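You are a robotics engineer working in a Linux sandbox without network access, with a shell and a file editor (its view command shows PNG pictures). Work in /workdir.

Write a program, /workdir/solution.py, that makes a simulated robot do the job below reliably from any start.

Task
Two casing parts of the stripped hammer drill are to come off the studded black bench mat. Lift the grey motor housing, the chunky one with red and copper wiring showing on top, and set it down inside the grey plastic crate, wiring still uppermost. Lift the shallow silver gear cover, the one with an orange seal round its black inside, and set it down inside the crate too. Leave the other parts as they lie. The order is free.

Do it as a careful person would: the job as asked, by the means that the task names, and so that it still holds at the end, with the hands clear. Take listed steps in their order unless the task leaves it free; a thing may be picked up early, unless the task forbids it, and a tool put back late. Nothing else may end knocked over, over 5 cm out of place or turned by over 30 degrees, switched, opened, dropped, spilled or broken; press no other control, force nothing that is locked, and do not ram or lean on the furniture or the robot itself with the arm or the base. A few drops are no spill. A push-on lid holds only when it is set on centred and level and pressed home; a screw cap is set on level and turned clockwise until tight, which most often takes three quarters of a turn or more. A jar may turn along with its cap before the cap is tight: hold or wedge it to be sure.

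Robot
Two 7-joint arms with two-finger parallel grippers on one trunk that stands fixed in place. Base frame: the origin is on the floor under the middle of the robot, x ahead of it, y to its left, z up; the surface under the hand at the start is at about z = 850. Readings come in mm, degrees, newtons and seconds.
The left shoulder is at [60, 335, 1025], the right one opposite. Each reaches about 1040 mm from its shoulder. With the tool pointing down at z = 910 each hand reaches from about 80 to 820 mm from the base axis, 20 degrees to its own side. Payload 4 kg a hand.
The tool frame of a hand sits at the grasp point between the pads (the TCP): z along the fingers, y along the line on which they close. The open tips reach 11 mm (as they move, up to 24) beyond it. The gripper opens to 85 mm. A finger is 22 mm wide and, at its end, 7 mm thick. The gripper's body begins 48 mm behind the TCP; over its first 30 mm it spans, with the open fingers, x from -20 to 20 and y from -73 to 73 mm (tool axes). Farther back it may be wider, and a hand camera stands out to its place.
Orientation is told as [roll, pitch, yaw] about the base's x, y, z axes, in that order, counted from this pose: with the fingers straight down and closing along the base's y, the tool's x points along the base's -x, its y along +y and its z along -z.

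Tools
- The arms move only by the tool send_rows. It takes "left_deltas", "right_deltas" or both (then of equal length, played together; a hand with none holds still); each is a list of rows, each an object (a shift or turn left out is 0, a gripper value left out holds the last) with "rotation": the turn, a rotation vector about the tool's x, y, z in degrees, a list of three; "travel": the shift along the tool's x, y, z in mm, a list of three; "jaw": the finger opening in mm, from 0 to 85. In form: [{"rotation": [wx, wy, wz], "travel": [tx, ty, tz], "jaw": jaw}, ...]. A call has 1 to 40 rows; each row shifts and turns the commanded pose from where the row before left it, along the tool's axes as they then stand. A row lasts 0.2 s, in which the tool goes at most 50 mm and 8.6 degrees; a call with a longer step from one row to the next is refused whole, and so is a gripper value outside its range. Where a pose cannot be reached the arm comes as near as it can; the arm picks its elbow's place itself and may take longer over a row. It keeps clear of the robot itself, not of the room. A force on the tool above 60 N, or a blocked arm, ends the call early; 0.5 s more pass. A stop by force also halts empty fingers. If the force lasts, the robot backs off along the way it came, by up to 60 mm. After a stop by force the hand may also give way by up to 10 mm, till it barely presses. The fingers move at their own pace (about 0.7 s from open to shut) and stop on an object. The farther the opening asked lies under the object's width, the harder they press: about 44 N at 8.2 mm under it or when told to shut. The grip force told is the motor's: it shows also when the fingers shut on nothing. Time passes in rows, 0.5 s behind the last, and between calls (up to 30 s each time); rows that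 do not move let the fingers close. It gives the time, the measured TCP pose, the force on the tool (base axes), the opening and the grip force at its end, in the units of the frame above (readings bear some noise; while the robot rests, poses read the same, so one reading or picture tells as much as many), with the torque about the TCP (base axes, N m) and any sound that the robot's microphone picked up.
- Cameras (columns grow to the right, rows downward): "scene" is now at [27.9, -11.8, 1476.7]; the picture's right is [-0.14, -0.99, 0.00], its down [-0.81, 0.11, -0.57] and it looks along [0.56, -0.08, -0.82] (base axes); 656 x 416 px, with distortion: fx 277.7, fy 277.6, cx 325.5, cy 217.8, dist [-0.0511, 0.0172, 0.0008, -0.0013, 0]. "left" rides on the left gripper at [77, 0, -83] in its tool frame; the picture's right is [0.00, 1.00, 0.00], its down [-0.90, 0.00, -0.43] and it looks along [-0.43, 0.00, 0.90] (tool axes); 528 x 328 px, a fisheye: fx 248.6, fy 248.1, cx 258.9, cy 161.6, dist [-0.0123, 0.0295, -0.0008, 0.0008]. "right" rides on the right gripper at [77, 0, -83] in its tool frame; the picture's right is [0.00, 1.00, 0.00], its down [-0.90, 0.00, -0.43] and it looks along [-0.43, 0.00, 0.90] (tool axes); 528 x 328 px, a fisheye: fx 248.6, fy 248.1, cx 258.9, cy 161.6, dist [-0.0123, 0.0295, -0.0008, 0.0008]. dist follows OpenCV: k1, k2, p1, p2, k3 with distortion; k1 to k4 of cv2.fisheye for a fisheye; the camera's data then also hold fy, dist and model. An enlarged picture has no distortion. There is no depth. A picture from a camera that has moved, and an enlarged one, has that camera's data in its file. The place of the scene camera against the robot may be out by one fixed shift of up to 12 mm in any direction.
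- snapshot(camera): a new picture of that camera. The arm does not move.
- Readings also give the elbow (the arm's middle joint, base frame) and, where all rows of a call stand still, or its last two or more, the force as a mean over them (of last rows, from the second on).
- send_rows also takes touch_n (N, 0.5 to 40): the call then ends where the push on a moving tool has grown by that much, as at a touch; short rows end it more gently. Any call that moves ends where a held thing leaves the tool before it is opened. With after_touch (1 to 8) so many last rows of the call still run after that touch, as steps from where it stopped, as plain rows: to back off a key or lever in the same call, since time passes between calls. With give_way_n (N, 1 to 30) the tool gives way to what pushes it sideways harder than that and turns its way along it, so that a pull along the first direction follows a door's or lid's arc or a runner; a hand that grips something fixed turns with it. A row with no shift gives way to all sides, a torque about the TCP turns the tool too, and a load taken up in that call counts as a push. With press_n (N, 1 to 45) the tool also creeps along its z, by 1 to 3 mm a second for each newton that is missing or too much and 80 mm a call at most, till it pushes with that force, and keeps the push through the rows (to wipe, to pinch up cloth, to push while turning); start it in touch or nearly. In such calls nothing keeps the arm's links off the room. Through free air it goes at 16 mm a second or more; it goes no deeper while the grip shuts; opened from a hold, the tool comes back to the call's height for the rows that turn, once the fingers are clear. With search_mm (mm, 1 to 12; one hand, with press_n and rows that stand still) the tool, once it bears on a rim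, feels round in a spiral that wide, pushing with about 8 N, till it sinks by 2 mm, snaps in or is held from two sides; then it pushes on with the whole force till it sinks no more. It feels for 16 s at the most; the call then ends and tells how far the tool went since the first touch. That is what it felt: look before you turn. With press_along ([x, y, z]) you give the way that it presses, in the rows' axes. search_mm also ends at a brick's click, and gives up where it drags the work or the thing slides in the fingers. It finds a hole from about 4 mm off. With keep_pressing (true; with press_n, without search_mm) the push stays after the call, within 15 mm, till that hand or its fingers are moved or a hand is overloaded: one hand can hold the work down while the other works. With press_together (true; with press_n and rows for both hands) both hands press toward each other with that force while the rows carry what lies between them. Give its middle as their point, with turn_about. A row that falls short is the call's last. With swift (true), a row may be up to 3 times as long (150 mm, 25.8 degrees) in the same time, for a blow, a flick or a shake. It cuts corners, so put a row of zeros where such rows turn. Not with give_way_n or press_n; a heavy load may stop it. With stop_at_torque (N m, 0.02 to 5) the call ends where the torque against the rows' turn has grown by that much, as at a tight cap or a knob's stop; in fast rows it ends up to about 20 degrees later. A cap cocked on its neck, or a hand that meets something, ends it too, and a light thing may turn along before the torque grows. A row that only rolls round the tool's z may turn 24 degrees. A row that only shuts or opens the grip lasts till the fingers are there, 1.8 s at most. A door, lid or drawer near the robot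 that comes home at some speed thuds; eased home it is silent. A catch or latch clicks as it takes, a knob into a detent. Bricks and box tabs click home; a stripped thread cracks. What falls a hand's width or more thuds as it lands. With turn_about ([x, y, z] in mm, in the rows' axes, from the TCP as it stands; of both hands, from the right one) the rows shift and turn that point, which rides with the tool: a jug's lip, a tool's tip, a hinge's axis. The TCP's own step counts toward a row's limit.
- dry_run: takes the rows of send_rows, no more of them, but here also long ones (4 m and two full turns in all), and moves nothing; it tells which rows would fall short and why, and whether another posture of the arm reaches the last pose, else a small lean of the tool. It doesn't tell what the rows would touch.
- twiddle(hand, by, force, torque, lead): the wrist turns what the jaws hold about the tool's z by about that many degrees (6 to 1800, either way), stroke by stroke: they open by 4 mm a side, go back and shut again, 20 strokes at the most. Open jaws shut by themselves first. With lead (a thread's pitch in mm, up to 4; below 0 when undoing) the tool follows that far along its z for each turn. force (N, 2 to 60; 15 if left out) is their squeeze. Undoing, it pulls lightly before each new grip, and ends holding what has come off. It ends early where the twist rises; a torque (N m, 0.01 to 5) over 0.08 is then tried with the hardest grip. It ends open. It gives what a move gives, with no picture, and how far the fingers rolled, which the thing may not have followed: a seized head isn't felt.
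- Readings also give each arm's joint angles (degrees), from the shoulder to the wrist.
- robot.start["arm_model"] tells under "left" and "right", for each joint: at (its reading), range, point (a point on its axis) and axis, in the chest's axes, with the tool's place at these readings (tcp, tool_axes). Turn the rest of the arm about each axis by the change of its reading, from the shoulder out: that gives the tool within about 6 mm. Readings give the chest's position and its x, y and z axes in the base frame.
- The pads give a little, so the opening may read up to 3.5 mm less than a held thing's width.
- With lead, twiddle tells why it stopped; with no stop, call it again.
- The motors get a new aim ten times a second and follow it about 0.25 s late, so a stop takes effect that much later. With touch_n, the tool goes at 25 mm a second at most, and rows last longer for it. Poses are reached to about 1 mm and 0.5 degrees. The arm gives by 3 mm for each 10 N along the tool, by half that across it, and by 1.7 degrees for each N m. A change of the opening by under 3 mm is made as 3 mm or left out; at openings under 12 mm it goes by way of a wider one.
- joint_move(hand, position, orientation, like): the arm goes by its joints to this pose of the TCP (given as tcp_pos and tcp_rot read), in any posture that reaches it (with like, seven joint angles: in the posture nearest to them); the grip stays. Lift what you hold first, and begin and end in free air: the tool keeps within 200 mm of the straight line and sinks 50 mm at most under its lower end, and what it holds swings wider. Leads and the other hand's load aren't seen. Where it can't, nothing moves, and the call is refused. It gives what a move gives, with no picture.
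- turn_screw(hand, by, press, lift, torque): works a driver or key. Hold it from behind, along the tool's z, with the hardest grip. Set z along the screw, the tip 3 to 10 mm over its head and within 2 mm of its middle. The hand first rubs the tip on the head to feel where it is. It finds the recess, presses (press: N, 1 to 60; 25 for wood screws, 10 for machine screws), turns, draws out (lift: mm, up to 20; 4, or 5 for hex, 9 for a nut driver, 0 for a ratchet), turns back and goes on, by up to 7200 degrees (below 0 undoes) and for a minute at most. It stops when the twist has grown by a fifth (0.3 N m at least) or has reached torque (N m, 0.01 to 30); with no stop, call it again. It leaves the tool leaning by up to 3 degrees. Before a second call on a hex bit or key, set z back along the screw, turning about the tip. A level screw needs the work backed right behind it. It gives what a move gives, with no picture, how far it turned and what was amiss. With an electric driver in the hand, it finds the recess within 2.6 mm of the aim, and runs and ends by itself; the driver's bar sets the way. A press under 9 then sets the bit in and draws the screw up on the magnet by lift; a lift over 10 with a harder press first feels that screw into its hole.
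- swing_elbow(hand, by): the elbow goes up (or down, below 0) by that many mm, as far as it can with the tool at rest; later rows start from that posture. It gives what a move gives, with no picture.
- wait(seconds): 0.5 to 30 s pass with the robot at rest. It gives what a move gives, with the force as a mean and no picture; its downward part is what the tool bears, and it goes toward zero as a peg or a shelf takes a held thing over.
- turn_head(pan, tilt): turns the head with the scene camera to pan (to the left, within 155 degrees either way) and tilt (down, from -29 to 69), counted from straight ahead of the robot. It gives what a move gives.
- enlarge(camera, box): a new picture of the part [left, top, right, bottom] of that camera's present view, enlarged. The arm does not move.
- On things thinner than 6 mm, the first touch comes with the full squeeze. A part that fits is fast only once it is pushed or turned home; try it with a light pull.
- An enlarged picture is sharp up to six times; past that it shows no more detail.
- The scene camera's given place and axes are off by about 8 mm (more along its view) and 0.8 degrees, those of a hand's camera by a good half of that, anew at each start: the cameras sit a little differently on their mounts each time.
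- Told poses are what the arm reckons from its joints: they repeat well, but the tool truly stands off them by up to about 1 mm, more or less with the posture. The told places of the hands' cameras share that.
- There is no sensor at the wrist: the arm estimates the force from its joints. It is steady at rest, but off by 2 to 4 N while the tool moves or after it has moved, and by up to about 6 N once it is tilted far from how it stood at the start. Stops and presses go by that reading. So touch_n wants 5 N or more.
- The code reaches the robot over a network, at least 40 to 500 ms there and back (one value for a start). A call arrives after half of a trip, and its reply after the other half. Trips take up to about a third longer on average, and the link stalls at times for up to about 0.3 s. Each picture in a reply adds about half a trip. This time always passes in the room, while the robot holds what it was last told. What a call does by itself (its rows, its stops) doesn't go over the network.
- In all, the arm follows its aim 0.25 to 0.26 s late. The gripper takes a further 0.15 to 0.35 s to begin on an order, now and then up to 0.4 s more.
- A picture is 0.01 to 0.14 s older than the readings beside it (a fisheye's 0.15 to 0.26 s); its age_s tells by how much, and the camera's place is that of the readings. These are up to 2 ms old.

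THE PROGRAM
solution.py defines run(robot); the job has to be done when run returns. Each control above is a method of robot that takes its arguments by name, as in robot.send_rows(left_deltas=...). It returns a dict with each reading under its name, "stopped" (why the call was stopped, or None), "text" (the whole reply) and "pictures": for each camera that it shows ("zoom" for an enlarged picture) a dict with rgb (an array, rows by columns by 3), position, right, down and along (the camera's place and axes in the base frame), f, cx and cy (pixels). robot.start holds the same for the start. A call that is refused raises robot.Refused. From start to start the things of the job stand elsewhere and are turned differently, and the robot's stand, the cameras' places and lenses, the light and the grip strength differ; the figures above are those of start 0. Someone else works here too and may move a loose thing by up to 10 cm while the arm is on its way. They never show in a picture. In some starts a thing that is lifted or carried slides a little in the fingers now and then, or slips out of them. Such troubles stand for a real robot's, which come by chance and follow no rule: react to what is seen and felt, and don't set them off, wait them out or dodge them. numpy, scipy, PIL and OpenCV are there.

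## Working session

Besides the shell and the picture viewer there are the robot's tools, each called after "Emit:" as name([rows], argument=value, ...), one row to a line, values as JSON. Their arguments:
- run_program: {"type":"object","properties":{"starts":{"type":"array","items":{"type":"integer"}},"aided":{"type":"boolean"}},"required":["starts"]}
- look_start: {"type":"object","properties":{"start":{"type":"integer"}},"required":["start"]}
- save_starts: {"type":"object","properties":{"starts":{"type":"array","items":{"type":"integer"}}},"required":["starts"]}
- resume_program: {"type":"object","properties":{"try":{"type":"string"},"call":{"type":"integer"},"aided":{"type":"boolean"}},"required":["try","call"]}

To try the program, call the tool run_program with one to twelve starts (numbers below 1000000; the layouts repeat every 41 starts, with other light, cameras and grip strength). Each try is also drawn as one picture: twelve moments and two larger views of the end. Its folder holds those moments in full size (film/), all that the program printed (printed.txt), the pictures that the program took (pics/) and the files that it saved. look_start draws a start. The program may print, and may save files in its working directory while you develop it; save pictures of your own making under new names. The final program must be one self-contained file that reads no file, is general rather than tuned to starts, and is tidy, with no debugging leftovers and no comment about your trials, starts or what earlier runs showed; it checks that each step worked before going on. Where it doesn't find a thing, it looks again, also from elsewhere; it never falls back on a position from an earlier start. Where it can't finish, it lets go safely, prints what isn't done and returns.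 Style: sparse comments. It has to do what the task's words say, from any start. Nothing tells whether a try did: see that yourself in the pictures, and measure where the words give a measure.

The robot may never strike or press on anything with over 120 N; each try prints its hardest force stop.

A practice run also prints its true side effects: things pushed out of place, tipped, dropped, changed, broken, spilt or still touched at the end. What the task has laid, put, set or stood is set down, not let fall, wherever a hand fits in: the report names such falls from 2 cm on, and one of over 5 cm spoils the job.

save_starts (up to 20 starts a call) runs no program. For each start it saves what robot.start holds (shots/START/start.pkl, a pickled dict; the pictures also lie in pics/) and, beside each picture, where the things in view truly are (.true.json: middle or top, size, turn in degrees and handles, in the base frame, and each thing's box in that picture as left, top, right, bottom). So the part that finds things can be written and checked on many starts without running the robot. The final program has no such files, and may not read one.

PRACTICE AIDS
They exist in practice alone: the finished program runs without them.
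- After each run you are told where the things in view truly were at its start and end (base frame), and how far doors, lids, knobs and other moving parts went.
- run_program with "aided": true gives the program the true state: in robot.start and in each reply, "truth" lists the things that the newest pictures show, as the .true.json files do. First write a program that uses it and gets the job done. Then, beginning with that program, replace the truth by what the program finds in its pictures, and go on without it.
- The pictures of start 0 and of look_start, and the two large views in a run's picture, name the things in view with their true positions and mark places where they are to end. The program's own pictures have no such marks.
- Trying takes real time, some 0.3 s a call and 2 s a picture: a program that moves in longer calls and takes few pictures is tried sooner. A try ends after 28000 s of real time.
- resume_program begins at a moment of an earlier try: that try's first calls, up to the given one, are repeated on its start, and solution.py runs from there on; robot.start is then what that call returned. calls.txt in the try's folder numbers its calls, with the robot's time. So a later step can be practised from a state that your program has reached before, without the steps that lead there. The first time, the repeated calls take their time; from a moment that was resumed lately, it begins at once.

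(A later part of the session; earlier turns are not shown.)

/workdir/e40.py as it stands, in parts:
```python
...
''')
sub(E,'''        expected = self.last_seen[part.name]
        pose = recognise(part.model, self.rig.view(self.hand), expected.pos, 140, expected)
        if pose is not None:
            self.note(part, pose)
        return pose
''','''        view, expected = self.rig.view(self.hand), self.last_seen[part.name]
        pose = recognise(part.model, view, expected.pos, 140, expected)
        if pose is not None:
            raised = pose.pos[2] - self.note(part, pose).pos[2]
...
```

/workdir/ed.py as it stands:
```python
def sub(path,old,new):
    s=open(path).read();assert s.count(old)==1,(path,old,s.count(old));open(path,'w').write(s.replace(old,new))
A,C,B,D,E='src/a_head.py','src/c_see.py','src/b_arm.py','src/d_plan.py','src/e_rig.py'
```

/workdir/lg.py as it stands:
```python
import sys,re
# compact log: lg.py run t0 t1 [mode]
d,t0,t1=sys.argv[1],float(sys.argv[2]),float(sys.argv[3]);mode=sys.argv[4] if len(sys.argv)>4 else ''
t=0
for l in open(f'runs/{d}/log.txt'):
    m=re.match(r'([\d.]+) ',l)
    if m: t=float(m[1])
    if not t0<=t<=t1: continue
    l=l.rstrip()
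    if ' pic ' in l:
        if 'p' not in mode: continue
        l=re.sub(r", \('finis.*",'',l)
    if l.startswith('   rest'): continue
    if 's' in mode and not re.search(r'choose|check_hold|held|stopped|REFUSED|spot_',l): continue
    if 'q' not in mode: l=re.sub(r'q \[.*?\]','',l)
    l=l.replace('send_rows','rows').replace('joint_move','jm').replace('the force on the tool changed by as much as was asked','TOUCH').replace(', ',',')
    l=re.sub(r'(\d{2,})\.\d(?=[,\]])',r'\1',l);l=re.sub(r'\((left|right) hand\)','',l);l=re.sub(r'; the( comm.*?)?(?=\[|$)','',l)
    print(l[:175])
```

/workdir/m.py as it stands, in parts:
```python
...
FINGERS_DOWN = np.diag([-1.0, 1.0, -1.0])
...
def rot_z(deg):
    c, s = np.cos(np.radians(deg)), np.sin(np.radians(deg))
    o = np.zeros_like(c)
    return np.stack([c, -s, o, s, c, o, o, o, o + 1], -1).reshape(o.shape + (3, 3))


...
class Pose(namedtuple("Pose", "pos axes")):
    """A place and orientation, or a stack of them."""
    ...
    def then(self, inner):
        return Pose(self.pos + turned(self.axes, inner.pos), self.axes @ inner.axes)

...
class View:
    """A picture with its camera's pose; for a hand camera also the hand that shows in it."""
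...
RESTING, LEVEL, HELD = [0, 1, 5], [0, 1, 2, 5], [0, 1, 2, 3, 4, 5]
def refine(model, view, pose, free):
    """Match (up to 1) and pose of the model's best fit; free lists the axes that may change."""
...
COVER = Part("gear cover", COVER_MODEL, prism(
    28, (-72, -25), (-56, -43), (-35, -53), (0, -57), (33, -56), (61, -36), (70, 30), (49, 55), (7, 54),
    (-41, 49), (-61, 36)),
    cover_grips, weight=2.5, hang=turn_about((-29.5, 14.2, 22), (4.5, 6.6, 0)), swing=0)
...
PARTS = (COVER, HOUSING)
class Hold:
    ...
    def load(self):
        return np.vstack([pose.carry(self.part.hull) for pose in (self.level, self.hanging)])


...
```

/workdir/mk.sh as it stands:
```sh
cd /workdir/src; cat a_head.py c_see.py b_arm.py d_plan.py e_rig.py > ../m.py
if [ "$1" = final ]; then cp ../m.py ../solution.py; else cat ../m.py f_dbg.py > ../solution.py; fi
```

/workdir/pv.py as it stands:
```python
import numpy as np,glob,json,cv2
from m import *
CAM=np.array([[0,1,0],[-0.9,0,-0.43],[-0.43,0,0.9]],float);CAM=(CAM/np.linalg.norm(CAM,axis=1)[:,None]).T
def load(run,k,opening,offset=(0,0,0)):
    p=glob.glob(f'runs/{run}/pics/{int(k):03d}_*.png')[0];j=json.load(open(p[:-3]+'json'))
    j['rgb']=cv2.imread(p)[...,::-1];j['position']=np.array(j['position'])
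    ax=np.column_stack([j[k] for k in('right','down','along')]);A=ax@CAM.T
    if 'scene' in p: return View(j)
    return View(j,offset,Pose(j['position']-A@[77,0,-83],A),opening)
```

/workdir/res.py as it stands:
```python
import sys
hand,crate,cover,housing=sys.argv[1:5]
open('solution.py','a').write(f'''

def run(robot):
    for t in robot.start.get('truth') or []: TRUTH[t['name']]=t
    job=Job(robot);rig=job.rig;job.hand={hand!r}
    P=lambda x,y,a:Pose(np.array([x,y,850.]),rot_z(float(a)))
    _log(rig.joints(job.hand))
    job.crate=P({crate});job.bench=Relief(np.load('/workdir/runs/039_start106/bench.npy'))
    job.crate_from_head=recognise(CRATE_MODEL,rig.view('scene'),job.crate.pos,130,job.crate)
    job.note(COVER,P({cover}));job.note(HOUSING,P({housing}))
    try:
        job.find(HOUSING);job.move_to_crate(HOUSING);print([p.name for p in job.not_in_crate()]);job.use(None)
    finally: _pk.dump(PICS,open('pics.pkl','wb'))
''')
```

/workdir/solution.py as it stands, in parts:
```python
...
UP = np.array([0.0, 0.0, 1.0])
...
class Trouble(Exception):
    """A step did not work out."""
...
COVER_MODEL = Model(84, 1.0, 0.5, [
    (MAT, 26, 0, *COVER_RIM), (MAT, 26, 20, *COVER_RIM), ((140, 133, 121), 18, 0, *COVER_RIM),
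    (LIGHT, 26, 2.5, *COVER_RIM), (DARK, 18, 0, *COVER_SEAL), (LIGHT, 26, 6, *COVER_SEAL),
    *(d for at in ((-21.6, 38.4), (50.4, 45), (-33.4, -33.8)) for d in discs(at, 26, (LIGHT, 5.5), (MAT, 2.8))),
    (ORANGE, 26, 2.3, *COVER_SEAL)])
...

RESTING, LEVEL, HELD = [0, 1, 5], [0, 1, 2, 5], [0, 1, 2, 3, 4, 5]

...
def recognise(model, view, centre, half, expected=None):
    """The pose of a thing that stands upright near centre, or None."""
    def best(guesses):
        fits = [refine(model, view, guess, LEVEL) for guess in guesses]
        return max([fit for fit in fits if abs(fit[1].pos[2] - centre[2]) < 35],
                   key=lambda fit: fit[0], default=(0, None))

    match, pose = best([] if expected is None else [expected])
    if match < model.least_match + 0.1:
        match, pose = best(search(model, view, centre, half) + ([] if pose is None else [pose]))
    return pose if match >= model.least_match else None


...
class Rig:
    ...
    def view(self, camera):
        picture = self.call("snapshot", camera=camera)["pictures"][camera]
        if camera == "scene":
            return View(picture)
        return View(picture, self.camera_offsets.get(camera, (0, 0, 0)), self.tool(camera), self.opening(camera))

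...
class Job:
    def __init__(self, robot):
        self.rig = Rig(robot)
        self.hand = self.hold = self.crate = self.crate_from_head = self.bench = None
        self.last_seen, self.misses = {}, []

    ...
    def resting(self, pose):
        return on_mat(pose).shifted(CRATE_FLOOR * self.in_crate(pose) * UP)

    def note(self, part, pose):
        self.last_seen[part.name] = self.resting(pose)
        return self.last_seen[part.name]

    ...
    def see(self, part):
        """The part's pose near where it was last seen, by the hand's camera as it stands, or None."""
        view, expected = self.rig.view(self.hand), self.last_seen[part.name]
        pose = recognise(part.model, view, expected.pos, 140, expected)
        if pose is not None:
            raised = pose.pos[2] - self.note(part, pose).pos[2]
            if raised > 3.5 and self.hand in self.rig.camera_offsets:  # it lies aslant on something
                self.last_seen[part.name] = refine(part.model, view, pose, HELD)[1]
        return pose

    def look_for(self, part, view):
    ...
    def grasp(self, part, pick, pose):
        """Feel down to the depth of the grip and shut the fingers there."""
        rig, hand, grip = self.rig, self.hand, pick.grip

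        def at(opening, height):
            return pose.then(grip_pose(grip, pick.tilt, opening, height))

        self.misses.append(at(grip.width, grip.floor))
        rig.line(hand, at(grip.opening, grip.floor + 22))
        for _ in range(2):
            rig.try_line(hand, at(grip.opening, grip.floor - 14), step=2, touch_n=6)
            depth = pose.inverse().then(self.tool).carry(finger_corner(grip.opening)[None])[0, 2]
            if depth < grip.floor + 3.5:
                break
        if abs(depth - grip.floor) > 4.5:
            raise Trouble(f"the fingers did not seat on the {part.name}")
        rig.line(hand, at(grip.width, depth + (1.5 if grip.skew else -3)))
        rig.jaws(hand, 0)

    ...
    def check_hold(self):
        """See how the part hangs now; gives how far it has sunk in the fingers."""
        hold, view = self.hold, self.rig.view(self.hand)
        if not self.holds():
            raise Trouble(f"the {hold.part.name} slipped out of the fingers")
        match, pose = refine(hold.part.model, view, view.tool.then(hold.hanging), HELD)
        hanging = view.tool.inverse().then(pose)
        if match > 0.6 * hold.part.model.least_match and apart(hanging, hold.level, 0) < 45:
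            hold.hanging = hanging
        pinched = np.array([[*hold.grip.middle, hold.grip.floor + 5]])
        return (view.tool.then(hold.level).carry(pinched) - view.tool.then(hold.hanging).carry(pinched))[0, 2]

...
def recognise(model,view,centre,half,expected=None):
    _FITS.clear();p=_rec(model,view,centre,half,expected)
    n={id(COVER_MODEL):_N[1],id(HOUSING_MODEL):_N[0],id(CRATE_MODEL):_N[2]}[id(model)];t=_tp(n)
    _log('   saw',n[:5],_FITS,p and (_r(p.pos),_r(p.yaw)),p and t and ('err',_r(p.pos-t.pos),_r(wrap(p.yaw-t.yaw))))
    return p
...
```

```bash
cd /workdir && python lg.py 043_start113 0 440 pq | cut -c1-200
```

```text
[-82.1  66.5 -99.2 112.9  69.4  38.7  -6. ]
322.9 pic 0 scene [('motor',[584,408,902],-99,0),('gear ',[586,-355,877],111,0)]
   saw finis [0.67] ([490,-379,861],10.2) None
322.9 pic 1 left [('motor',[584,408,902],-99,0),('gear ',[586,-355,877],111,0)]
   saw motor [0.54] ([577,401,859],-99.3) ('err',[-6.4,-6.6,1.3],-0.3)
   choose_pick ('left',84,'skew',0,'tilt',10,'sw',0.0,'pull',16,6.0)
327.8 rows left [573,426,1199] [0.2,50,151] F [0.9,0.3,-1.6] w 60.1 0.0 q [-80,56,-118,89,50,63,3]
334.0 jm left [494,213,1224] [-0.2,15,164] F [-0.3,0.3,0.0] w 60.1 0.1 q [12,9,-3,65,1,90,0]
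337.1 jm left [575,407,1053] [-0.1,10,164] F [-0.7,0.9,0.4] w 60.1 0.0 q [-11,23,0,77,-5,71,28]
338.1 rows left [575,407,1053] [-0.1,10,164] F [-0.7,0.7,0.4] w 60.1 0.1 q [-11,23,0,77,-5,71,28]
340.0 rows left [575,407,1053] [7.0,7.0,-149] F [-0.4,0.0,0.8] w 60.1 0.1 q [-5,23,9,77,-9,72,-14]
340.0 pic 2 left [('motor',[584,408,902],-99,0),('gear ',[586,-355,877],111,0)]
   saw motor [0.59] ([587,401,860],-99.2) ('err',[3.1,-6.9,2.4],-0.2)
344.1 rows left [575,407,1052] [-7.3,7.0,119] F [0.4,0.7,-1.2] w 60.1 0.0 q [-17,23,-9,77,0,71,70]
344.1 pic 3 left [('motor',[584,408,902],-99,0),('gear ',[586,-355,877],111,0)]
   saw motor [0.54] ([576,402,859],-99.4) ('err',[-7.9,-5.4,1.6],-0.4)
347.2 rows left [575,408,1054] [-0.2,10,164] F [0.1,-0.2,-0.9] w 60.1 0.0 q [-11,23,0,77,-5,71,28]
347.2 pic 4 left [('motor',[584,408,902],-99,0),('gear ',[586,-355,877],111,0)]
   saw motor [0.58] ([581,399,859],-99.1) ('err',[-2.7,-8.7,1.8],-0.1)
   calibrate {'left': [-7.8,-3.4,9.4]}
347.2 pic 5 left [('motor',[584,408,902],-99,0),('gear ',[586,-355,877],111,0)]
   saw motor [0.57] ([584,406,849],-99.1) ('err',[0.0,-1.1,-8.4],-0.1)
351.2 rows left [596,408,968] [0.4,10,164] F [-1.8,0.3,-0.4] w 60.1 0.0 q [-12,29,-1,84,-5,59,29]
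351.2 pic 6 left [('motor',[584,408,902],-99,0),('gear ',[586,-355,877],111,0)]
   saw motor [0.54] ([583,407,849],-98.6) ('err',[-0.8,-1.0,-8.1],0.4)
353.0 rows left [595,410,969] [-0.2,10,165] F [-0.6,0.5,-0.9] w 60.1 0.1 q [-11,28,0,84,-5,58,28]
353.0 pic 7 left [('motor',[584,408,902],-99,0),('gear ',[586,-355,877],111,0)]
   saw motor [0.53] ([583,406,849],-98.5) ('err',[-1.0,-1.2,-8.6],0.5)
354.9 rows left [595,408,963] [-0.1,9.6,165] F [-1.1,0.3,-0.8] w 60.1 0.1 q [-11,29,0,84,-5,58,28]
357.6 rows left [594,409,950] [-0.1,9.9,165] F [0.6,-0.1,-0.2] w 60.1 0.0 q [-11,30,0,86,-5,56,28] stopped in row 10 : TOUCH
359.1 rows left [595,409,950] [-0.1,9.9,165] F [0.1,0.2,0.3] w 60.1 0.1 q [-11,30,0,86,-5,56,28] stopped in row 4 : TOUCH; the c
360.5 rows left [594,409,950] [-0.1,9.9,165] F [-0.1,0.6,-0.8] w 70.0 0.0 q [-11,30,0,86,-5,56,28]
362.5 rows left [594,409,989] [-0.1,9.9,165] F [-0.3,0.7,-1.3] w 70.0 0.0 q [-11,28,0,82,-5,62,27]
362.5 pic 8 left [('motor',[584,408,902],-99,0),('gear ',[586,-355,877],111,0)]
   saw motor [0.52,0.52,0.19,0.21,0.18,0.22,0.15,0.52] ([583,406,849],-98.8) ('err',[-0.7,-1.2,-7.9],0.2)
   choose_pick ('left',84,'skew',0,'tilt',22,'sw',0.0,'pull',16,-6.2)
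371.2 jm left [563,418,1048] [0.1,22,165] F [1.3,0.7,0.4] w 70.0 0.0 q [-17,15,0,93,-14,54,38]
372.5 rows left [563,418,1049] [0.0,22,165] F [1.2,1.2,0.8] w 60.1 0.0 q [-17,15,0,93,-14,54,38]
372.5 pic 9 left [('motor',[584,408,902],-99,0),('gear ',[586,-355,877],111,0)]
   saw motor [0.59] ([585,406,850],-99.2) ('err',[1.6,-1.5,-6.4],-0.2)
376.3 rows left [595,409,970] [0.0,22,165] F [0.0,-0.9,0.0] w 60.1 0.0 q [-16,23,-1,97,-15,42,39]
376.3 pic 10 left [('motor',[584,408,902],-99,0),('gear ',[586,-355,877],111,0)]
   saw motor [0.57] ([585,406,850],-99.1) ('err',[1.2,-1.5,-6.7],-0.1)
378.0 rows left [595,410,964] [0.0,21,164] F [0.3,0.2,0.6] w 60.1 0.0 q [-16,24,-1,97,-15,42,40]
380.8 rows left [596,409,951] [-0.1,22,164] F [-0.8,0.2,1.2] w 60.1 0.6 q [-16,24,-2,98,-16,39,41] stopped in row 11 : TOUCH
382.4 rows left [596,409,951] [-0.2,22,164] F [-0.6,0.0,1.8] w 60.1 0.4 q [-16,24,-2,98,-16,39,41] stopped in row 4 : TOUCH; the c
383.8 rows left [595,410,951] [-0.2,22,164] F [-0.3,0.1,0.4] w 70.0 0.1 q [-16,24,-2,98,-16,39,41]
385.9 rows left [596,409,990] [-0.2,22,164] F [-0.1,-0.8,-1.8] w 70.0 0.1 q [-15,22,-1,94,-14,45,38]
385.9 pic 11 left [('motor',[584,407,902],-99,0),('gear ',[586,-355,877],111,0)]
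   saw motor [0.55] ([585,406,850],-98.9) ('err',[1.1,-0.8,-7.0],0.1)
   choose_pick ('left',np.float64(81.2),'skew',0,'tilt',38,'sw',-12,'pull',16,-20.0)
390.0 jm left [542,426,1037] [0.0,37,162] F [0.8,1.3,-0.4] w 70.0 0.1 q [11,11,45,112,-53,46,83]
391.3 rows left [542,426,1037] [0.0,37,162] F [0.9,1.0,-0.5] w 60.1 0.0 q [11,11,45,112,-53,46,83]
391.3 pic 12 left [('motor',[584,407,902],-99,0),('gear ',[586,-355,877],111,0)]
   saw motor [0.59] ([587,405,851],-99.2) ('err',[3.4,-1.6,-5.7],-0.2)
394.5 rows left [594,410,969] [0.0,38,161] F [0.8,0.8,-0.3] w 60.1 0.1 q [8,23,40,112,-70,42,96]
394.5 pic 13 left [('motor',[584,407,902],-99,0),('gear ',[586,-355,877],111,0)]
   saw motor [0.6] ([586,405,851],-99.4) ('err',[2.5,-1.3,-5.4],-0.4)
396.1 rows left [594,409,964] [0.0,38,162] F [1.2,0.9,-1.0] w 60.1 0.0 q [8,23,39,113,-71,42,97]
398.9 rows left [593,408,951] [-0.1,38,161] F [0.3,0.7,0.1] w 60.1 0.1 q [7,24,38,114,-74,41,101] stopped in row 11 : TOUCH
400.4 rows left [594,408,951] [-0.1,38,161] F [0.7,0.5,1.0] w 60.1 0.5 q [6,24,38,114,-75,41,102] stopped in row 4 : TOUCH; the c
402.1 rows left [593,408,951] [-0.2,38,161] F [0.2,0.6,-0.6] w 70.0 0.1 q [6,24,38,114,-75,41,102]
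403.4 rows left [593,409,991] [-0.1,38,161] F [-0.3,0.5,-0.8] w 70.0 0.1 q [9,20,40,110,-65,44,91]
403.4 pic 14 left [('motor',[584,407,902],-99,0),('gear ',[586,-355,877],111,0)]
   saw motor [0.55] ([586,405,851],-98.8) ('err',[2.9,-1.9,-5.8],0.2)
   choose_pick ('left',84,'skew',0,'tilt',10,'sw',0.0,'pull',16,-19.3)
408.4 jm left [584,411,1052] [-0.1,10,165] F [-0.1,-0.5,-0.7] w 70.0 0.1 q [-11,24,0,76,-5,71,27]
409.8 rows left [584,411,1052] [-0.2,10,165] F [0.1,0.0,-0.2] w 60.1 0.1 q [-11,24,0,76,-5,71,27]
409.8 pic 15 left [('motor',[584,407,902],-99,0),('gear ',[586,-355,877],111,0)]
   saw motor [0.57] ([583,406,849],-98.8) ('err',[-0.1,-0.9,-7.4],0.2)
412.9 rows left [595,408,969] [0.0,9.9,165] F [-0.4,1.1,-2.4] w 60.1 0.1 q [-11,29,0,84,-5,59,28]
412.9 pic 16 left [('motor',[584,407,902],-99,0),('gear ',[586,-355,877],111,0)]
   saw motor [0.55] ([583,406,849],-98.2) ('err',[-0.7,-1.0,-7.4],0.8)
414.6 rows left [595,408,963] [0.0,9.9,165] F [-0.4,1.8,-0.7] w 60.1 0.2 q [-11,29,0,84,-5,58,27]
417.4 rows left [595,408,950] [-0.1,9.9,165] F [0.1,1.3,1.1] w 60.1 0.4 q [-11,30,0,86,-5,56,28] stopped in row 10 : TOUCH
418.9 rows left [595,408,950] [0.0,9.9,165] F [0.1,0.7,1.4] w 60.1 0.5 q [-11,30,0,86,-5,56,28] stopped in row 4 : TOUCH; the c
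420.2 rows left [594,408,949] [0.5,9.9,165] F [-0.3,0.4,0.5] w 70.0 0.1 q [-11,30,0,86,-5,56,28]
421.6 rows left [594,408,990] [0.4,9.9,165] F [-0.6,0.4,0.2] w 70.0 0.0 q [-11,28,0,81,-5,62,27]
421.6 pic 17 left [('motor',[584,407,902],-99,0),('gear ',[586,-355,877],111,0)]
   saw motor [0.53,0.53,0.2,0.16,0.23,0.21,0.18,0.53] ([583,406,849],-98.4) ('err',[-0.6,-0.9,-8.6],0.6)
   choose_pick ('left',np.float64(78.4),'skew',0,'tilt',46,'sw',0.0,'pull',16,-31.0)
435.0 jm left [530,432,1028] [0.4,46,160] F [1.7,1.7,-0.2] w 70.0 0.1 q [-36,10,-2,119,-64,41,102]
436.3 rows left [530,432,1028] [0.3,46,160] F [1.8,1.7,-0.1] w 60.1 0.0 q [-36,10,-2,119,-64,40,101]
436.3 pic 18 left [('motor',[584,407,902],-99,0),('gear ',[586,-355,877],111,0)]
   saw motor [0.59] ([587,404,851],-98.9) ('err',[3.8,-2.7,-6.2],0.1)
439.6 rows left [592,409,969] [-0.2,45,159] F [1.1,0.9,-1.0] w 60.1 0.1 q [-31,21,-7,117,-77,30,113]
439.6 pic 19 left [('motor',[584,407,902],-99,0),('gear ',[586,-355,877],111,0)]
   saw motor [0.59] ([586,404,852],-99.1) ('err',[2.9,-2.1,-5.5],-0.1)
```

```bash
cd /workdir && cat > e41.py <<'E'
from ed import *
sub(E,'''        if abs(depth - grip.floor) > 4.5:
            raise Trouble(f"the fingers did not seat on the {part.name}")
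''','''        self.depths.append(depth - grip.floor)
        # Three stops at one height show that the whole part stands that much higher.
        if abs(self.depths[-1]) > (14 if len(self.depths) > 2 and np.ptp(self.depths[-3:]) < 4 else 4.5):
            raise Trouble(f"the fingers did not seat on the {part.name}")
''')
sub(E,"self.last_seen, self.misses = {}, []","self.last_seen, self.misses, self.depths = {}, [], []")
E
python e41.py; sh mk.sh; python res.py left 497,-397,10 586,-355,111 584,408,-99; sed -i "s/^    _log(rig.joints(job.hand))/    rig.camera_offsets['left']=np.array([-7.8,-3.4,1.6])/" solution.py
```

```text
(no output)
```

Emit:
resume_program(try="040_start113", call=141, aided=true)

```text
start 113: the program ran to its end; ended at 606 s after 122 calls; force stops 0; side effects: none; picture: runs/044_start113/film.png
truly, at the start (base frame, mm): motor housing middle [872.0, 186.0, 894.0], turned -90.0 degrees; parts crate top [497.0, -397.0, 862.0], turned 10.0 degrees; gear cover middle [907.0, -137.0, 865.0], turned 166.0 degrees; hammer cord middle [630.0, 426.0, 862.0]; finished-work crate middle [497.0, -397.0, 935.0], turned 10.0 degrees; small digital scale tare button middle [439.0, 635.0, 759.0], slid to -0.0 (shut 0.0, open 2.0); small digital scale middle [525.0, 690.0, 749.0], turned -90.0 degrees; cord clamp middle [704.0, 380.0, 853.0], turned -90.0 degrees; hammer plug middle [587.0, 265.0, 866.0], turned -60.0 degrees; oval bearing flange middle [789.0, 359.0, 856.0], turned -90.0 degrees; wired suppressor middle [815.0, 395.0, 857.0], turned -90.0 degrees
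truly, at the end (base frame, mm): motor housing middle [427.0, -388.0, 906.0], turned -166.0 degrees; parts crate top [497.0, -397.0, 862.0], turned 10.0 degrees; gear cover middle [586.0, -355.0, 877.0], turned 111.0 degrees; scorched armature middle [370.0, -850.0, 871.0], turned -90.0 degrees; grease brush middle [295.0, -870.0, 858.0], turned -90.0 degrees; new armature middle [445.0, -850.0, 871.0], turned -90.0 degrees; face gear middle [455.0, -660.0, 857.0], turned -90.0 degrees
truly, parts that move: small digital scale tare button slides from 0 (shut) to 2 (open) mm: -0 at the start, -0 to -0 on the way, -0 at the end; hammer armature turns from 0 (shut) to 360 (open) degrees: -0 at the start, -0 to -0 on the way, -0 at the end; crank gear in the case turns from 0 (shut) to 360 (open) degrees: -0 at the start, -0 to -0 on the way, -0 at the end; press ram slides from 0 (shut) to 32 (open) mm: 0 at the start, 0 to 0 on the way, 0 at the end; ball bearing started in its seat slides from 0 (shut) to 6 (open) mm: 0 at the start, 0 to 0 on the way, 0 at the end; press lever turns from 0 (shut) to 140 (open) degrees: -0 at the start, -0 to -0 on the way, -0 at the end
motor housing: stopped in row 1 (left hand): the held thing left the tool; the commanded pose is now the measured one
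motor housing: the fingers did not seat on the motor housing
motor housing: stopped in row 4 (left hand): the held thing left the tool; the commanded pose is now the measured one
motor housing: the fingers did not seat on the motor housing
[]
```

```bash
cd /workdir && python lg.py 044_start113 0 620 | grep -v 'spot_' | cut -c1-150
```

```text
   saw finis [0.67] ([490,-379,861],10.2) None
   saw motor [0.59] ([584,406,859],-99.2) ('err',[0.6,-1.5,1.8],-0.2)
   held 0.59 [584,405,859] tilt 0.9
   choose_pick ('left',84,'skew',0,'tilt',10,'sw',0.0,'pull',16,6.0)
328.6 rows left [573,426,1198] [0.2,50,151] F [0.3,0.4,-1.5] w 60.1 0.0 
335.5 jm left [494,214,1223] [-0.3,14,164] F [0.4,0.8,-0.5] w 60.1 0.0 
338.6 jm left [582,415,1061] [1.0,10,164] F [0.5,0.4,0.4] w 60.1 0.1 
339.6 rows left [582,415,1062] [1.0,10,164] F [0.8,0.5,0.1] w 60.1 0.0 
   saw motor [0.58] ([586,405,857],-98.9) ('err',[2.1,-2.9,-0.7],0.1)
   held 0.58 [584,405,857] tilt 1.6
343.3 rows left [598,408,976] [0.8,8.7,165] F [0.9,-0.5,-0.6] w 60.1 0.0 
   saw motor [0.55] ([583,406,857],-98.6) ('err',[-0.8,-1.6,-0.7],0.4)
   held 0.55 [584,407,857] tilt 0.7
345.9 rows left [597,410,976] [0.7,9.2,165] F [0.2,-0.3,-1.8] w 60.1 0.0 
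   saw motor [0.56] ([584,406,857],-98.7) ('err',[0.4,-1.6,-1.0],0.3)
   held 0.55 [584,406,856] tilt 0.5
348.4 rows left [597,409,969] [0.2,9.6,165] F [-0.7,0.5,-1.0] w 60.1 0.0 
351.9 rows left [598,409,950] [-0.1,9.9,165] F [-1.0,1.0,0.8] w 60.1 0.4  stopped in row 14 : TOUCH
353.0 rows left [597,409,950] [0.1,9.5,165] F [0.4,1.0,3.8] w 60.1 0.1 
355.0 rows left [596,409,951] [-0.1,9.4,165] F [-1.0,1.8,4.9] w 52.8 38.2 
   saw motor [0.53,0.53,0.21,0.23,0.23,0.24,0.18,0.53] ([584,407,857],-98.8) ('err',[0.7,-0.9,-0.5],0.2)
   held 0.53 [584,406,858] tilt 0.8
   next_spot ([470,-100,850],-135,'m',32,'risk',395.7)
365.8 rows left [580,413,983] [0.1,9.3,165] F [-1.0,1.3,-12] w 52.8 37.7 
367.2 rows left [580,412,1016] [-0.8,9.9,165] F [-0.5,0.0,0.3] w 2.6 1.6  stopped in row 1 : the held thing left the tool
368.7 rows left [580,412,1016] [-0.8,9.9,165] F [0.1,0.7,0.9] w 60.1 0.1 
370.0 rows left [580,412,1057] [-0.8,10,165] F [-0.5,0.6,-0.6] w 60.1 0.0 
   saw motor [0.06,0.45,0.2,0.16,0.08,0.18,0.15,0.06] ([611,400,852],-105.1) ('err',[5.3,-3.6,9.5],0.9)
   choose_pick ('left',84,'skew',0,'tilt',10,'sw',0.0,'pull',16,6.0)
378.1 jm left [610,406,1054] [0.0,10,158] F [-0.1,1.5,0.1] w 60.1 0.0 
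379.0 rows left [609,406,1053] [0.0,10,158] F [-0.1,0.9,-1.1] w 60.1 0.0 
   saw motor [0.5,0.5,0.2,0.2,0.19,0.15,0.14,0.5] ([611,400,851],-105.0) ('err',[5.1,-3.6,8.6],1.0)
386.8 rows left [622,401,968] [0.0,9.9,158] F [-0.4,0.8,-0.5] w 60.1 0.2 
   saw motor [0.47,0.47,0.2,0.21,0.18,0.08,0.16,0.47] ([610,400,851],-104.1) ('err',[4.1,-4.0,8.5],1.9)
393.0 rows left [621,401,963] [0.0,10,160] F [-0.1,0.4,0.5] w 60.1 0.1 
396.4 rows left [623,400,947] [-0.7,10,160] F [0.7,0.9,1.0] w 60.1 0.3  stopped in row 13 : TOUCH
398.1 rows left [622,401,947] [-0.3,10,159] F [0.1,0.3,1.4] w 60.1 0.4  stopped in row 5 : TOUCH; the c
399.4 rows left [622,401,946] [0.3,9.9,160] F [-0.3,1.5,-1.6] w 70.0 0.1 
400.8 rows left [622,401,986] [0.3,10,160] F [0.1,-0.3,-0.5] w 70.0 0.1 
   saw motor [0.44,0.44,0.19,0.2,0.18,0.16,0.08,0.44] ([610,398,851],-105.5) ('err',[4.5,-3.6,8.8],0.5)
   choose_pick ('left',84,'skew',0,'tilt',22,'sw',0.0,'pull',16,-6.1)
408.8 jm left [591,411,1049] [0.0,22,158] F [-0.2,0.5,-1.3] w 70.0 0.1 
410.1 rows left [591,411,1049] [0.0,21,158] F [-0.5,0.3,-1.1] w 60.1 0.1 
   saw motor [0.45,0.45,0.19,0.16,0.16,0.12,0.15,0.45] ([610,398,855],-105.9) ('err',[4.6,-3.4,12],0.1)
   held 0.58 [602,402,857] tilt 8.1
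418.5 rows left [628,397,975] [-0.1,14,157] F [1.2,0.5,0.5] w 60.1 0.0 
   saw motor [0.57] ([601,402,856],-106.1) ('err',[-4.4,0.7,13],-0.1)
   held 0.58 [600,403,856] tilt 9.3
420.8 rows left [628,396,973] [-1.1,12,157] F [0.8,0.5,-1.1] w 60.1 0.0 
   saw motor [0.58] ([600,403,856],-106.5) ('err',[-5.3,1.7,13],-0.5)
   held 0.58 [600,403,856] tilt 9.4
422.9 rows left [628,396,968] [-0.4,12,157] F [0.5,0.7,-0.6] w 60.1 0.0 
426.7 rows left [624,398,947] [-1.2,13,157] F [0.2,1.3,1.0] w 60.1 0.2  stopped in row 15 : TOUCH
427.6 rows left [624,398,947] [-0.4,12,157] F [2.0,1.1,2.7] w 60.4 1.2 
429.4 rows left [624,398,948] [-0.5,12,157] F [1.4,0.1,5.2] w 53.1 38.5 
   saw motor [0.57] ([600,403,856],-105.9) ('err',[-5.5,1.8,14],0.1)
   held 0.57 [600,404,856] tilt 9.2
   next_spot ([470,-100,850],-135,'m',32,'risk',398.7)
433.7 rows left [608,404,979] [-0.5,12,157] F [-1.4,0.3,-1.4] w 28.4 2.0  stopped in row 4 : the held thing left the tool
435.4 rows left [608,404,979] [-0.5,12,157] F [-1.2,0.1,-0.2] w 60.1 0.0 
436.8 rows left [608,404,1020] [-0.5,12,157] F [-0.5,0.8,0.1] w 60.1 0.0 
   saw motor [0.05,0.5,0.19,0.19,0.15,0.15,0.19,0.05] ([619,394,850],-106.3) ('err',[3.4,-3.8,6.5],0.7)
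   choose_pick ('left',84,'skew',0,'tilt',10,'sw',0.0,'pull',16,6.0)
444.3 jm left [617,400,1052] [0.1,10,157] F [-0.5,-0.2,-0.3] w 60.1 0.0 
445.2 rows left [617,400,1052] [0.1,10,157] F [-0.4,-0.2,0.2] w 60.1 0.0 
   saw motor [0.51,0.51,0.2,0.21,0.19,0.15,0.16,0.51] ([619,394,850],-106.3) ('err',[3.6,-3.7,6.2],0.7)
453.0 rows left [632,395,969] [0.1,10,158] F [-1.5,1.9,-1.2] w 60.1 0.0 
   saw motor [0.49,0.49,0.19,0.19,0.2,0.22,0.18,0.49] ([619,394,851],-105.4) ('err',[3.1,-3.4,7.0],1.6)
459.6 rows left [630,396,963] [-0.4,9.9,158] F [-0.4,0.7,-0.5] w 60.1 0.0 
462.8 rows left [632,396,946] [0.0,10,158] F [-1.0,-0.9,1.8] w 60.1 0.2  stopped in row 13 : TOUCH
464.4 rows left [631,396,946] [0.0,9.9,158] F [-1.2,-0.6,1.9] w 60.1 0.2  stopped in row 4 : TOUCH; the c
465.7 rows left [631,396,945] [0.0,9.9,158] F [-0.1,0.4,-0.3] w 70.0 0.1 
467.1 rows left [631,396,986] [0.0,10,158] F [-0.4,0.6,0.1] w 70.0 0.0 
   saw motor [0.49,0.49,0.2,0.16,0.18,0.18,0.14,0.49] ([619,394,851],-106.0) ('err',[4.2,-3.0,7.6],1.0)
   choose_pick ('left',84,'skew',0,'tilt',22,'sw',0.0,'pull',16,-6.2)
474.7 jm left [600,407,1049] [-0.2,21,157] F [1.2,1.1,-1.5] w 70.0 0.0 
476.0 rows left [600,407,1049] [-0.2,21,157] F [0.8,1.0,-1.5] w 60.1 0.0 
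   saw motor [0.48,0.48,0.19,0.2,0.15,0.19,0.19,0.48] ([619,393,853],-106.3) ('err',[4.3,-3.1,9.9],0.7)
   held 0.57 [612,396,856] tilt 6.4
484.7 rows left [636,391,974] [0.1,15,157] F [0.8,1.5,-0.6] w 60.1 0.1 
   saw motor [0.56] ([611,397,855],-106.5) ('err',[-3.2,0.8,11],0.5)
   held 0.57 [610,398,855] tilt 7.6
486.9 rows left [635,394,973] [-0.2,14,157] F [0.2,1.2,-0.9] w 60.1 0.0 
   saw motor [0.58] ([610,398,855],-106.6) ('err',[-4.1,1.3,11],0.4)
   held 0.58 [611,398,855] tilt 7.6
489.2 rows left [634,394,967] [-0.5,14,157] F [-0.4,1.2,-1.3] w 60.1 0.1 
492.7 rows left [633,395,946] [-0.7,14,157] F [-1.5,0.3,2.0] w 60.1 0.5  stopped in row 14 : TOUCH
493.7 rows left [633,395,946] [-0.4,14,157] F [-0.8,0.8,3.7] w 60.1 0.1 
495.7 rows left [632,394,948] [-0.4,14,157] F [0.5,0.9,4.6] w 53.1 38.6 
   saw motor [0.55] ([610,398,855],-106.4) ('err',[-4.5,1.2,11],-0.4)
   held 0.56 [610,398,854] tilt 7.4
   next_spot ([470,-100,850],-135,'m',32,'risk',401.3)
500.3 rows left [617,400,979] [-0.3,14,157] F [-0.7,1.7,-11] w 53.1 37.8 
501.4 rows left [606,405,1017] [0.7,21,157] F [0.6,1.2,-12] w 53.1 37.6 
   held 0.49 [613,396,923] tilt 14.8
   check_hold -0.4
505.9 rows left [482,124,1004] [0.1,22,127] F [0.2,1.0,-11] w 52.8 38.0 
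   held 0.52 [483,113,910] tilt 15.1
   check_hold -0.4
509.4 rows left [480,-102,999] [0.5,21,128] F [0.6,1.6,-12] w 52.8 38.8 
   held 0.53 [480,-116,905] tilt 15.1
   check_hold -0.8
511.3 rows left [480,-104,991] [0.2,21,128] F [0.0,1.6,-11] w 52.8 37.9 
514.6 rows left [483,-106,958] [0.5,22,129] F [0.0,1.2,-10] w 52.8 37.6  stopped in row 13 : TOUCH
   held 0.57 [481,-114,864] tilt 10.6
   check_hold -0.4
517.8 rows left [483,-106,958] [0.5,22,129] F [-0.4,1.3,-0.3] w 60.4 0.1 
519.1 rows left [483,-106,999] [0.5,22,129] F [0.9,1.3,-1.3] w 60.4 0.2 
   saw motor [0.62] ([483,-114,850],-134.5) ('err',[0.0,-2.5,0.2],-0.5)
   next_spot (None,None,'m',0.0,'risk',inf)
   next_spot ([425,-389,862],-160,'m',32,'risk',315.1)
   choose_pick ('right',84,'skew',0,'tilt',10,'sw',0.0,'pull',16,6.0)
525.4 jm left [494,213,1224] [0.1,15,164] F [0.2,0.9,-0.4] w 60.4 0.1 
529.8 jm left [285,753,1214] [0.0,15,-118] F [0.3,1.1,-0.6] w 60.4 0.0 
534.2 jm right [495,-213,1224] [-0.1,15,-164] F [1.2,0.2,-1.6] w 22.1 0.1 
539.4 jm right [485,-107,1052] [0.2,9.8,129] F [1.2,0.5,-0.2] w 22.1 0.1 
540.9 rows right [485,-107,1052] [0.0,10,129] F [1.5,0.3,0.0] w 60.1 0.0 
543.0 rows right [485,-108,1052] [7.0,6.9,174] F [0.5,1.0,-0.6] w 60.1 0.0 
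   saw motor [0.62] ([485,-110,851],-134.8) ('err',[2.7,2.0,1.2],-0.8)
546.9 rows right [486,-107,1052] [-7.5,7.2,84] F [0.6,0.9,0.2] w 60.1 0.0 
   saw motor [0.61] ([485,-116,852],-134.8) ('err',[2.7,-4.2,2.4],-0.8)
549.7 rows right [485,-106,1052] [0.1,10,129] F [0.9,0.4,-0.8] w 60.1 0.0 
   saw motor [0.62] ([487,-113,852],-134.8) ('err',[4.0,-1.0,2.5],-0.8)
   calibrate {'left': [-7.8,-3.4,1.6],'right': [3.5,1.8,2.7]}
   saw motor [0.62] ([482,-113,850],-134.7) ('err',[-0.2,-1.5,0.2],-0.7)
553.6 rows right [493,-119,968] [-0.1,9.9,129] F [0.3,0.5,-0.9] w 60.1 0.0 
   saw motor [0.59] ([482,-113,850],-134.3) ('err',[-0.9,-1.3,0.3],-0.3)
555.4 rows right [493,-117,963] [-0.1,9.9,129] F [0.2,0.8,0.0] w 60.1 0.0 
559.0 rows right [493,-117,942] [-0.2,9.9,129] F [0.6,0.8,0.3] w 60.1 0.4  stopped in row 15 : TOUCH
559.9 rows right [493,-117,942] [0.0,10,129] F [2.7,1.5,1.5] w 60.1 0.6 
561.8 rows right [493,-117,944] [-0.2,10,129] F [-1.3,-0.6,7.0] w 52.8 38.6 
   saw motor [0.6] ([481,-113,850],-134.5) ('err',[-1.5,-0.7,0.2],-0.5)
   next_spot ([425,-389,862],-160,'m',32,'risk',316.8)
565.8 rows right [482,-106,977] [0.3,10,130] F [0.2,1.6,-11] w 52.8 38.5 
567.1 rows right [482,-104,1050] [-0.3,10,130] F [0.9,0.0,-12] w 52.8 38.0 
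   held 0.53 [475,-105,956] tilt 5.1
   check_hold -1.0
570.5 rows right [403,-188,1143] [0.1,10,85] F [-0.2,-0.3,-12] w 52.8 38.0 
   held 0.52 [398,-182,1048] tilt 5.5
   check_hold -0.2
   crate_has_moved False
578.1 rows right [431,-397,1146] [-0.6,9.5,104] F [0.3,0.4,-12] w 51.2 32.4 
   held 0.32 [424,-391,1051] tilt 0.7
   check_hold 1.1
   crate_has_moved False
585.2 rows right [434,-399,989] [-0.2,9.9,104] F [1.7,0.3,-11] w 51.2 32.5 
587.8 rows right [433,-398,968] [0.2,10,104] F [0.1,0.7,-6.3] w 51.2 32.4  stopped in row 9 : TOUCH
   held 0.6 [425,-386,862] tilt 0.5
   check_hold 11.9
590.0 rows right [433,-399,969] [0.0,10,104] F [1.4,0.6,0.3] w 60.7 0.1 
592.6 rows right [434,-399,1068] [0.1,10,104] F [1.4,0.4,0.7] w 60.7 0.0 
   saw motor [0.63] ([427,-387,862],-165.6) ('err',[-0.0,0.7,0.0],0.4)
598.0 jm right [516,-400,1219] [-0.1,20,171] F [0.7,1.9,-1.1] w 60.7 0.0 
   saw gear  [0.64] ([588,-356,866],111.0) ('err',[2.4,-1.6,4.6],0.0)
   saw motor [0.6] ([428,-387,863],-165.7) ('err',[1.7,1.0,1.1],0.3)
601.3 jm right [495,-213,1224] [0.0,15,-165] F [1.3,0.9,-1.9] w 60.7 0.0 
605.5 jm right [285,-753,1214] [-0.1,15,117] F [1.2,1.5,0.7] w 60.7 0.1 
```

```bash
cd /workdir && cat > t25.py <<'E'
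import pickle,sys
from m import *
from multiprocessing import Pool
def one(run):
    P=pickle.load(open(f'runs/{run}/pics.pkl','rb'));R=[]
    for i,(c,_,p,n,T,off) in enumerate(P):
        if c=='scene' or i%2: continue
        w,F=n[c+'_grip_width'],n[c+'_grip_force']
        axes=Rotation.from_euler("xyz",n[f"{c}_tcp_rot"],degrees=True).as_matrix()@FINGERS_DOWN
        tool=Pose(np.array(n[c+'_tcp_pos']),axes);v=View(p,off.get(c,(0,0,0)),tool,w)
        for part in PARTS:
            t=T.get(part.name)
            if not t or t['foot_top_z'][0]>866 or t['tilt']>3: continue
            pose=Pose(np.array([*t['centre'][:2],t['foot_top_z'][0]],float),rot_z(float(t['yaw'])))
            d=np.linalg.norm(v.eye.pos-pose.pos)
            if d>520: continue
            m0,p0=refine(part.model,v,pose,LEVEL)
            if m0<0.3: continue
            m1,p1=refine(part.model,v,p0,HELD)
            # a wrong guess
            m2,p2=refine(part.model,v,pose.then(Pose(np.array([15,-20.,0]),rot_z(170.))),LEVEL);m3,_=refine(part.model,v,p2,HELD)
            R.append((part is COVER,d,m0,m1-m0,p1.tilt,m2,m3))
    return R
R=np.array(sum(Pool(2).map(one,['033_start8','033_start13','032_start19','032_start0']),[]))
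for k in(1,0):
    r=R[R[:,0]==k];print('cover' if k else 'housing',len(r))
    for j,n in((2,'m'),(3,'gain'),(4,'tilt'),(5,'wrong'),(6,'wrong6')): print('  ',n,np.percentile(r[:,j],[0,50,90,97,100]).round(3))
    print(r[r[:,3]>0.03].round(2))
E
time python t25.py
```

```text
cover 33
   m [0.425 0.711 0.734 0.739 0.741]
   gain [-0.015  0.008  0.016  0.02   0.024]
   tilt [0.344 1.953 3.488 3.839 4.961]
   wrong [0.093 0.279 0.339 0.363 0.365]
   wrong6 [0.209 0.351 0.393 0.403 0.414]
[]
housing 25
   m [0.483 0.569 0.594 0.618 0.66 ]
   gain [-0.011  0.003  0.007  0.011  0.017]
   tilt [0.503 1.632 2.508 2.692 2.709]
   wrong [0.    0.069 0.114 0.129 0.137]
   wrong6 [0.035 0.107 0.148 0.169 0.186]
[]
real	2m16.643s
user	4m25.546s
sys	0m0.223s
```

```bash
cd /workdir && cat > e42.py <<'E'
from ed import *
sub(C,'''    """The pose of a thing that stands upright near centre, or None."""''','''    """The pose of a thing that stands near centre, upright or a little aslant, or None."""''')
sub(C,'''    return pose if match >= model.least_match else None
''','''    if abs(match - model.least_match) < 0.17:
        aslant = refine(model, view, pose, FREE)
        if aslant[0] > match + 0.04:
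            match, pose = aslant
    return pose if match >= model.least_match else None
''')
sub(C,"RESTING, LEVEL, HELD =","RESTING, LEVEL, FREE =")
sub(E,'''        view, expected = self.rig.view(self.hand), self.last_seen[part.name]
        pose = recognise(part.model, view, expected.pos, 140, expected)
        if pose is not None:
            raised = pose.pos[2] - self.note(part, pose).pos[2]
            if raised > 3.5 and self.hand in self.rig.camera_offsets:  # it lies aslant on something
                self.last_seen[part.name] = refine(part.model, view, pose, HELD)[1]
        return pose
''','''        expected = self.last_seen[part.name]
        pose = recognise(part.model, self.rig.view(self.hand), self.resting(expected).pos, 140, expected)
        if pose is not None:
            raised = pose.pos[2] - self.note(part, pose).pos[2]
            if pose.tilt > 3 or (raised > 4 and self.hand in self.rig.camera_offsets):  # it lies on something
                self.last_seen[part.name] = pose
        return pose
''')
sub(E,"view.tool.then(hold.hanging), HELD)","view.tool.then(hold.hanging), FREE)")
E
python e42.py; grep -n HELD src/*.py; sh mk.sh; python res.py right 459,-384,12 543,-363,-67 416,-421,-149; sed -i "s/^    _log(rig.joints(job.hand))/    rig.camera_offsets['right']=np.array([0.,0,0])/" solution.py; python - <<'E'
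from pv import *
# offset of the right camera in start 91, from its three calibration pictures
import glob
ps=[p for p in sorted(glob.glob('runs/040_start91/pics/*right.png'))];print([p[-13:-10] for p in ps][:24])
E
```

```text
['000', '042', '044', '046', '050', '052', '054', '058', '060', '062', '063', '066', '071', '074', '076', '077', '080', '089', '094', '096', '104', '109', '111', '113']
```

```bash
cd /workdir && python - <<'E'
from pv import *
rows,sums=[],[]
for k in (71,74,76):
    v=load('040_start91',k,27);p=recognise(COVER_MODEL,v,np.array([914,-141,850.]),140);print(p.pos)
    rows.append(np.hstack([-v.eye.axes,np.eye(3)[:,:2]]));sums.append(p.pos-850*UP)
o=np.linalg.lstsq(np.vstack(rows),np.concatenate(sums),rcond=None)[0][:3].round(1);print(o)
s=open('solution.py').read().replace("np.array([0.,0,0])",f"np.array({o.tolist()})");open('solution.py','w').write(s)
E
tail -12 solution.py
```

```text
[ 907.33167151 -143.39415233  851.17000234]
[ 909.19774971 -140.92349786  856.66314215]
[ 906.24609286 -141.82866364  853.62431683]
[ 4.3 -3.4  5.2]

def run(robot):
    for t in robot.start.get('truth') or []: TRUTH[t['name']]=t
    job=Job(robot);rig=job.rig;job.hand='right'
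    P=lambda x,y,a:Pose(np.array([x,y,850.]),rot_z(float(a)))
    rig.camera_offsets['right']=np.array([4.3, -3.4, 5.2])
    job.crate=P(459,-384,12);job.bench=Relief(np.load('/workdir/runs/039_start106/bench.npy'))
    job.crate_from_head=recognise(CRATE_MODEL,rig.view('scene'),job.crate.pos,130,job.crate)
    job.note(COVER,P(543,-363,-67));job.note(HOUSING,P(416,-421,-149))
    try:
        job.find(HOUSING);job.move_to_crate(HOUSING);print([p.name for p in job.not_in_crate()]);job.use(None)
    finally: _pk.dump(PICS,open('pics.pkl','wb'))
```

Emit:
resume_program(try="040_start91", call=248, aided=true)

```text
start 91: the program ran to its end; ended at 568 s after 23 calls; force stops 0; side effects: motor housing was dropped, not set down; motor housing was let fall 18 cm into its place; picture: runs/045_start91/film.png
truly, at the start (base frame, mm): motor housing middle [872.0, 186.0, 894.0], turned -90.0 degrees; parts crate top [459.0, -384.0, 862.0], turned 12.0 degrees; gear cover middle [914.0, -141.0, 865.0], turned -165.0 degrees; finished-work crate middle [459.0, -384.0, 935.0], turned 12.0 degrees; hammer cord middle [630.0, 426.0, 862.0]; small digital scale tare button middle [439.0, 635.0, 759.0], slid to -0.0 (shut 0.0, open 2.0); face gear middle [455.0, -660.0, 857.0], turned -90.0 degrees; hammer plug middle [587.0, 265.0, 866.0], turned -60.0 degrees; press ram middle [740.0, -620.0, 1042.0], slid to 0.0 (shut 0.0, open 32.0)
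truly, at the end (base frame, mm): motor housing middle [416.0, -420.0, 906.0], turned -149.0 degrees; parts crate top [459.0, -384.0, 862.0], turned 12.0 degrees; gear cover middle [543.0, -363.0, 877.0], turned -67.0 degrees; scorched armature middle [370.0, -850.0, 871.0], turned -90.0 degrees; grease brush middle [295.0, -870.0, 858.0], turned -90.0 degrees; new armature middle [445.0, -850.0, 871.0], turned -90.0 degrees; face gear middle [455.0, -660.0, 857.0], turned -90.0 degrees
truly, parts that move: small digital scale tare button slides from 0 (shut) to 2 (open) mm: -0 at the start, -0 to -0 on the way, -0 at the end; press ram slides from 0 (shut) to 32 (open) mm: 0 at the start, 0 to 0 on the way, 0 at the end; crank gear in the case turns from 0 (shut) to 360 (open) degrees: -0 at the start, -0 to -0 on the way, -0 at the end; hammer armature turns from 0 (shut) to 360 (open) degrees: -0 at the start, -0 to -0 on the way, -0 at the end; bit case lid turns from 0 (shut) to 170 (open) degrees: -0 at the start, -0 to -0 on the way, -0 at the end; press lever turns from 0 (shut) to 140 (open) degrees: -0 at the start, -0 to -0 on the way, -0 at the end; ball bearing started in its seat slides from 0 (shut) to 6 (open) mm: 0 at the start, 0 to 0 on the way, 0 at the end; sander switch slides from 0 (shut) to 7 (open) mm: 0 at the start, 0 to 0 on the way, 0 at the end
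[]
```

```bash
cd /workdir && python lg.py 045_start91 0 620 p | grep -v 'spot_' | cut -c1-170
```

```text
523.3 pic 0 scene [('motor',[416,-421,906],-148,0),('gear ',[543,-363,877],-67,0)
   held 0.43 [459,-392,861] tilt 1.6
   saw finis [0.39,0.19,0.23,0.35,0.25,0.27,0.35,0.39,0.43] None None
523.3 pic 1 right [('motor',[416,-421,906],-148,0),('gear ',[543,-363,877],-67,0)
   saw motor [0.65] ([413,-419,861],-148.2) ('err',[-2.5,1.7,-0.2],-0.2)
   next_spot ([373,-412,862],-138,'m',6.4,'risk',3.5)
   next_spot ([395,-418,862],-178,'m',30,'risk',8.1)
   choose_pick ('right',84,'skew',0,'tilt',10,'sw',0.0,'pull',16,6.0)
535.2 jm right [417,-413,1065] [0.1,9.8,115] F [0.1,-0.3,1.4] w 60.8 0.1 
536.0 rows right [417,-413,1065] [0.1,9.8,115] F [0.2,-0.3,1.4] w 60.8 0.0 
536.0 pic 2 right [('motor',[416,-421,906],-148,0),('gear ',[543,-363,877],-67,0)
   saw motor [0.63] ([412,-419,861],-147.9) ('err',[-3.2,1.6,-0.6],0.1)
538.5 rows right [423,-427,980] [-0.1,10,116] F [-0.3,0.8,1.7] w 60.5 0.1 
538.5 pic 3 right [('motor',[416,-421,906],-148,0),('gear ',[543,-363,877],-67,0)
   held 0.58 [412,-417,860] tilt 0.9
   saw motor [0.59,0.58] ([412,-418,860],-147.4) ('err',[-3.5,2.1,-1.9],0.6)
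540.1 rows right [422,-426,975] [0.1,10,116] F [-0.5,-0.4,1.9] w 60.8 0.1 
543.5 rows right [422,-426,954] [-0.2,9.9,116] F [-0.6,-1.1,2.9] w 60.8 0.5  stopped in row 14 : TOUCH
544.4 rows right [422,-426,954] [0.1,10,116] F [0.5,-1.9,5.3] w 60.8 0.5 
546.0 rows right [422,-425,956] [-0.4,10,116] F [-2.7,-1.3,8.2] w 52.8 39.6 
546.0 pic 4 right [('motor',[416,-421,906],-148,0),('gear ',[543,-363,877],-67,0)
   held 0.58 [412,-418,861] tilt 0.8
   saw motor [0.58,0.58] ([411,-419,861],-147.7) ('err',[-4.4,1.9,-0.6],0.3)
548.6 rows right [422,-426,1052] [-0.1,10,116] F [-0.1,1.0,-12] w 52.8 39.0 
548.6 pic 5 right [('motor',[419,-428,1001],-149,14),('gear ',[543,-363,877],-67,0)
   held 0.49 [419,-435,958] tilt 12.8
   check_hold 0.2
550.4 rows right [422,-425,1002] [-0.2,10,116] F [0.1,-0.2,-9.4] w 52.8 38.5 
554.0 rows right [423,-425,956] [-0.1,10,116] F [-0.3,0.2,-6.3] w 52.8 39.0  stopped in row 15 : TOUCH
555.2 rows right [423,-425,957] [-0.6,10,116] F [1.2,-1.0,0.3] w 60.5 0.3 
557.1 rows right [423,-424,1070] [-0.5,10,116] F [0.0,0.7,-0.5] w 60.5 0.0 
557.1 pic 6 right [('motor',[416,-420,906],-149,0),('gear ',[543,-363,877],-67,0)
   saw motor [0.63] ([413,-418,861],-148.8) ('err',[-2.4,1.2,-0.2],0.2)
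561.2 jm right [478,-386,1220] [0.2,20,172] F [0.2,0.4,-1.8] w 60.5 0.1 
561.2 pic 7 right [('motor',[416,-420,906],-149,0),('gear ',[543,-363,877],-67,0)
   saw gear  [0.69] ([543,-360,864],-66.8) ('err',[0.1,2.3,2.8],0.2)
   saw motor [0.66] ([414,-419,863],-148.8) ('err',[-1.6,0.9,1.5],0.2)
563.8 jm right [494,-212,1225] [-0.1,15,-164] F [0.0,-1.1,-0.4] w 60.5 0.1 
568.0 jm right [285,-753,1214] [-0.3,14,117] F [0.6,0.9,0.8] w 60.5 0.0 
```

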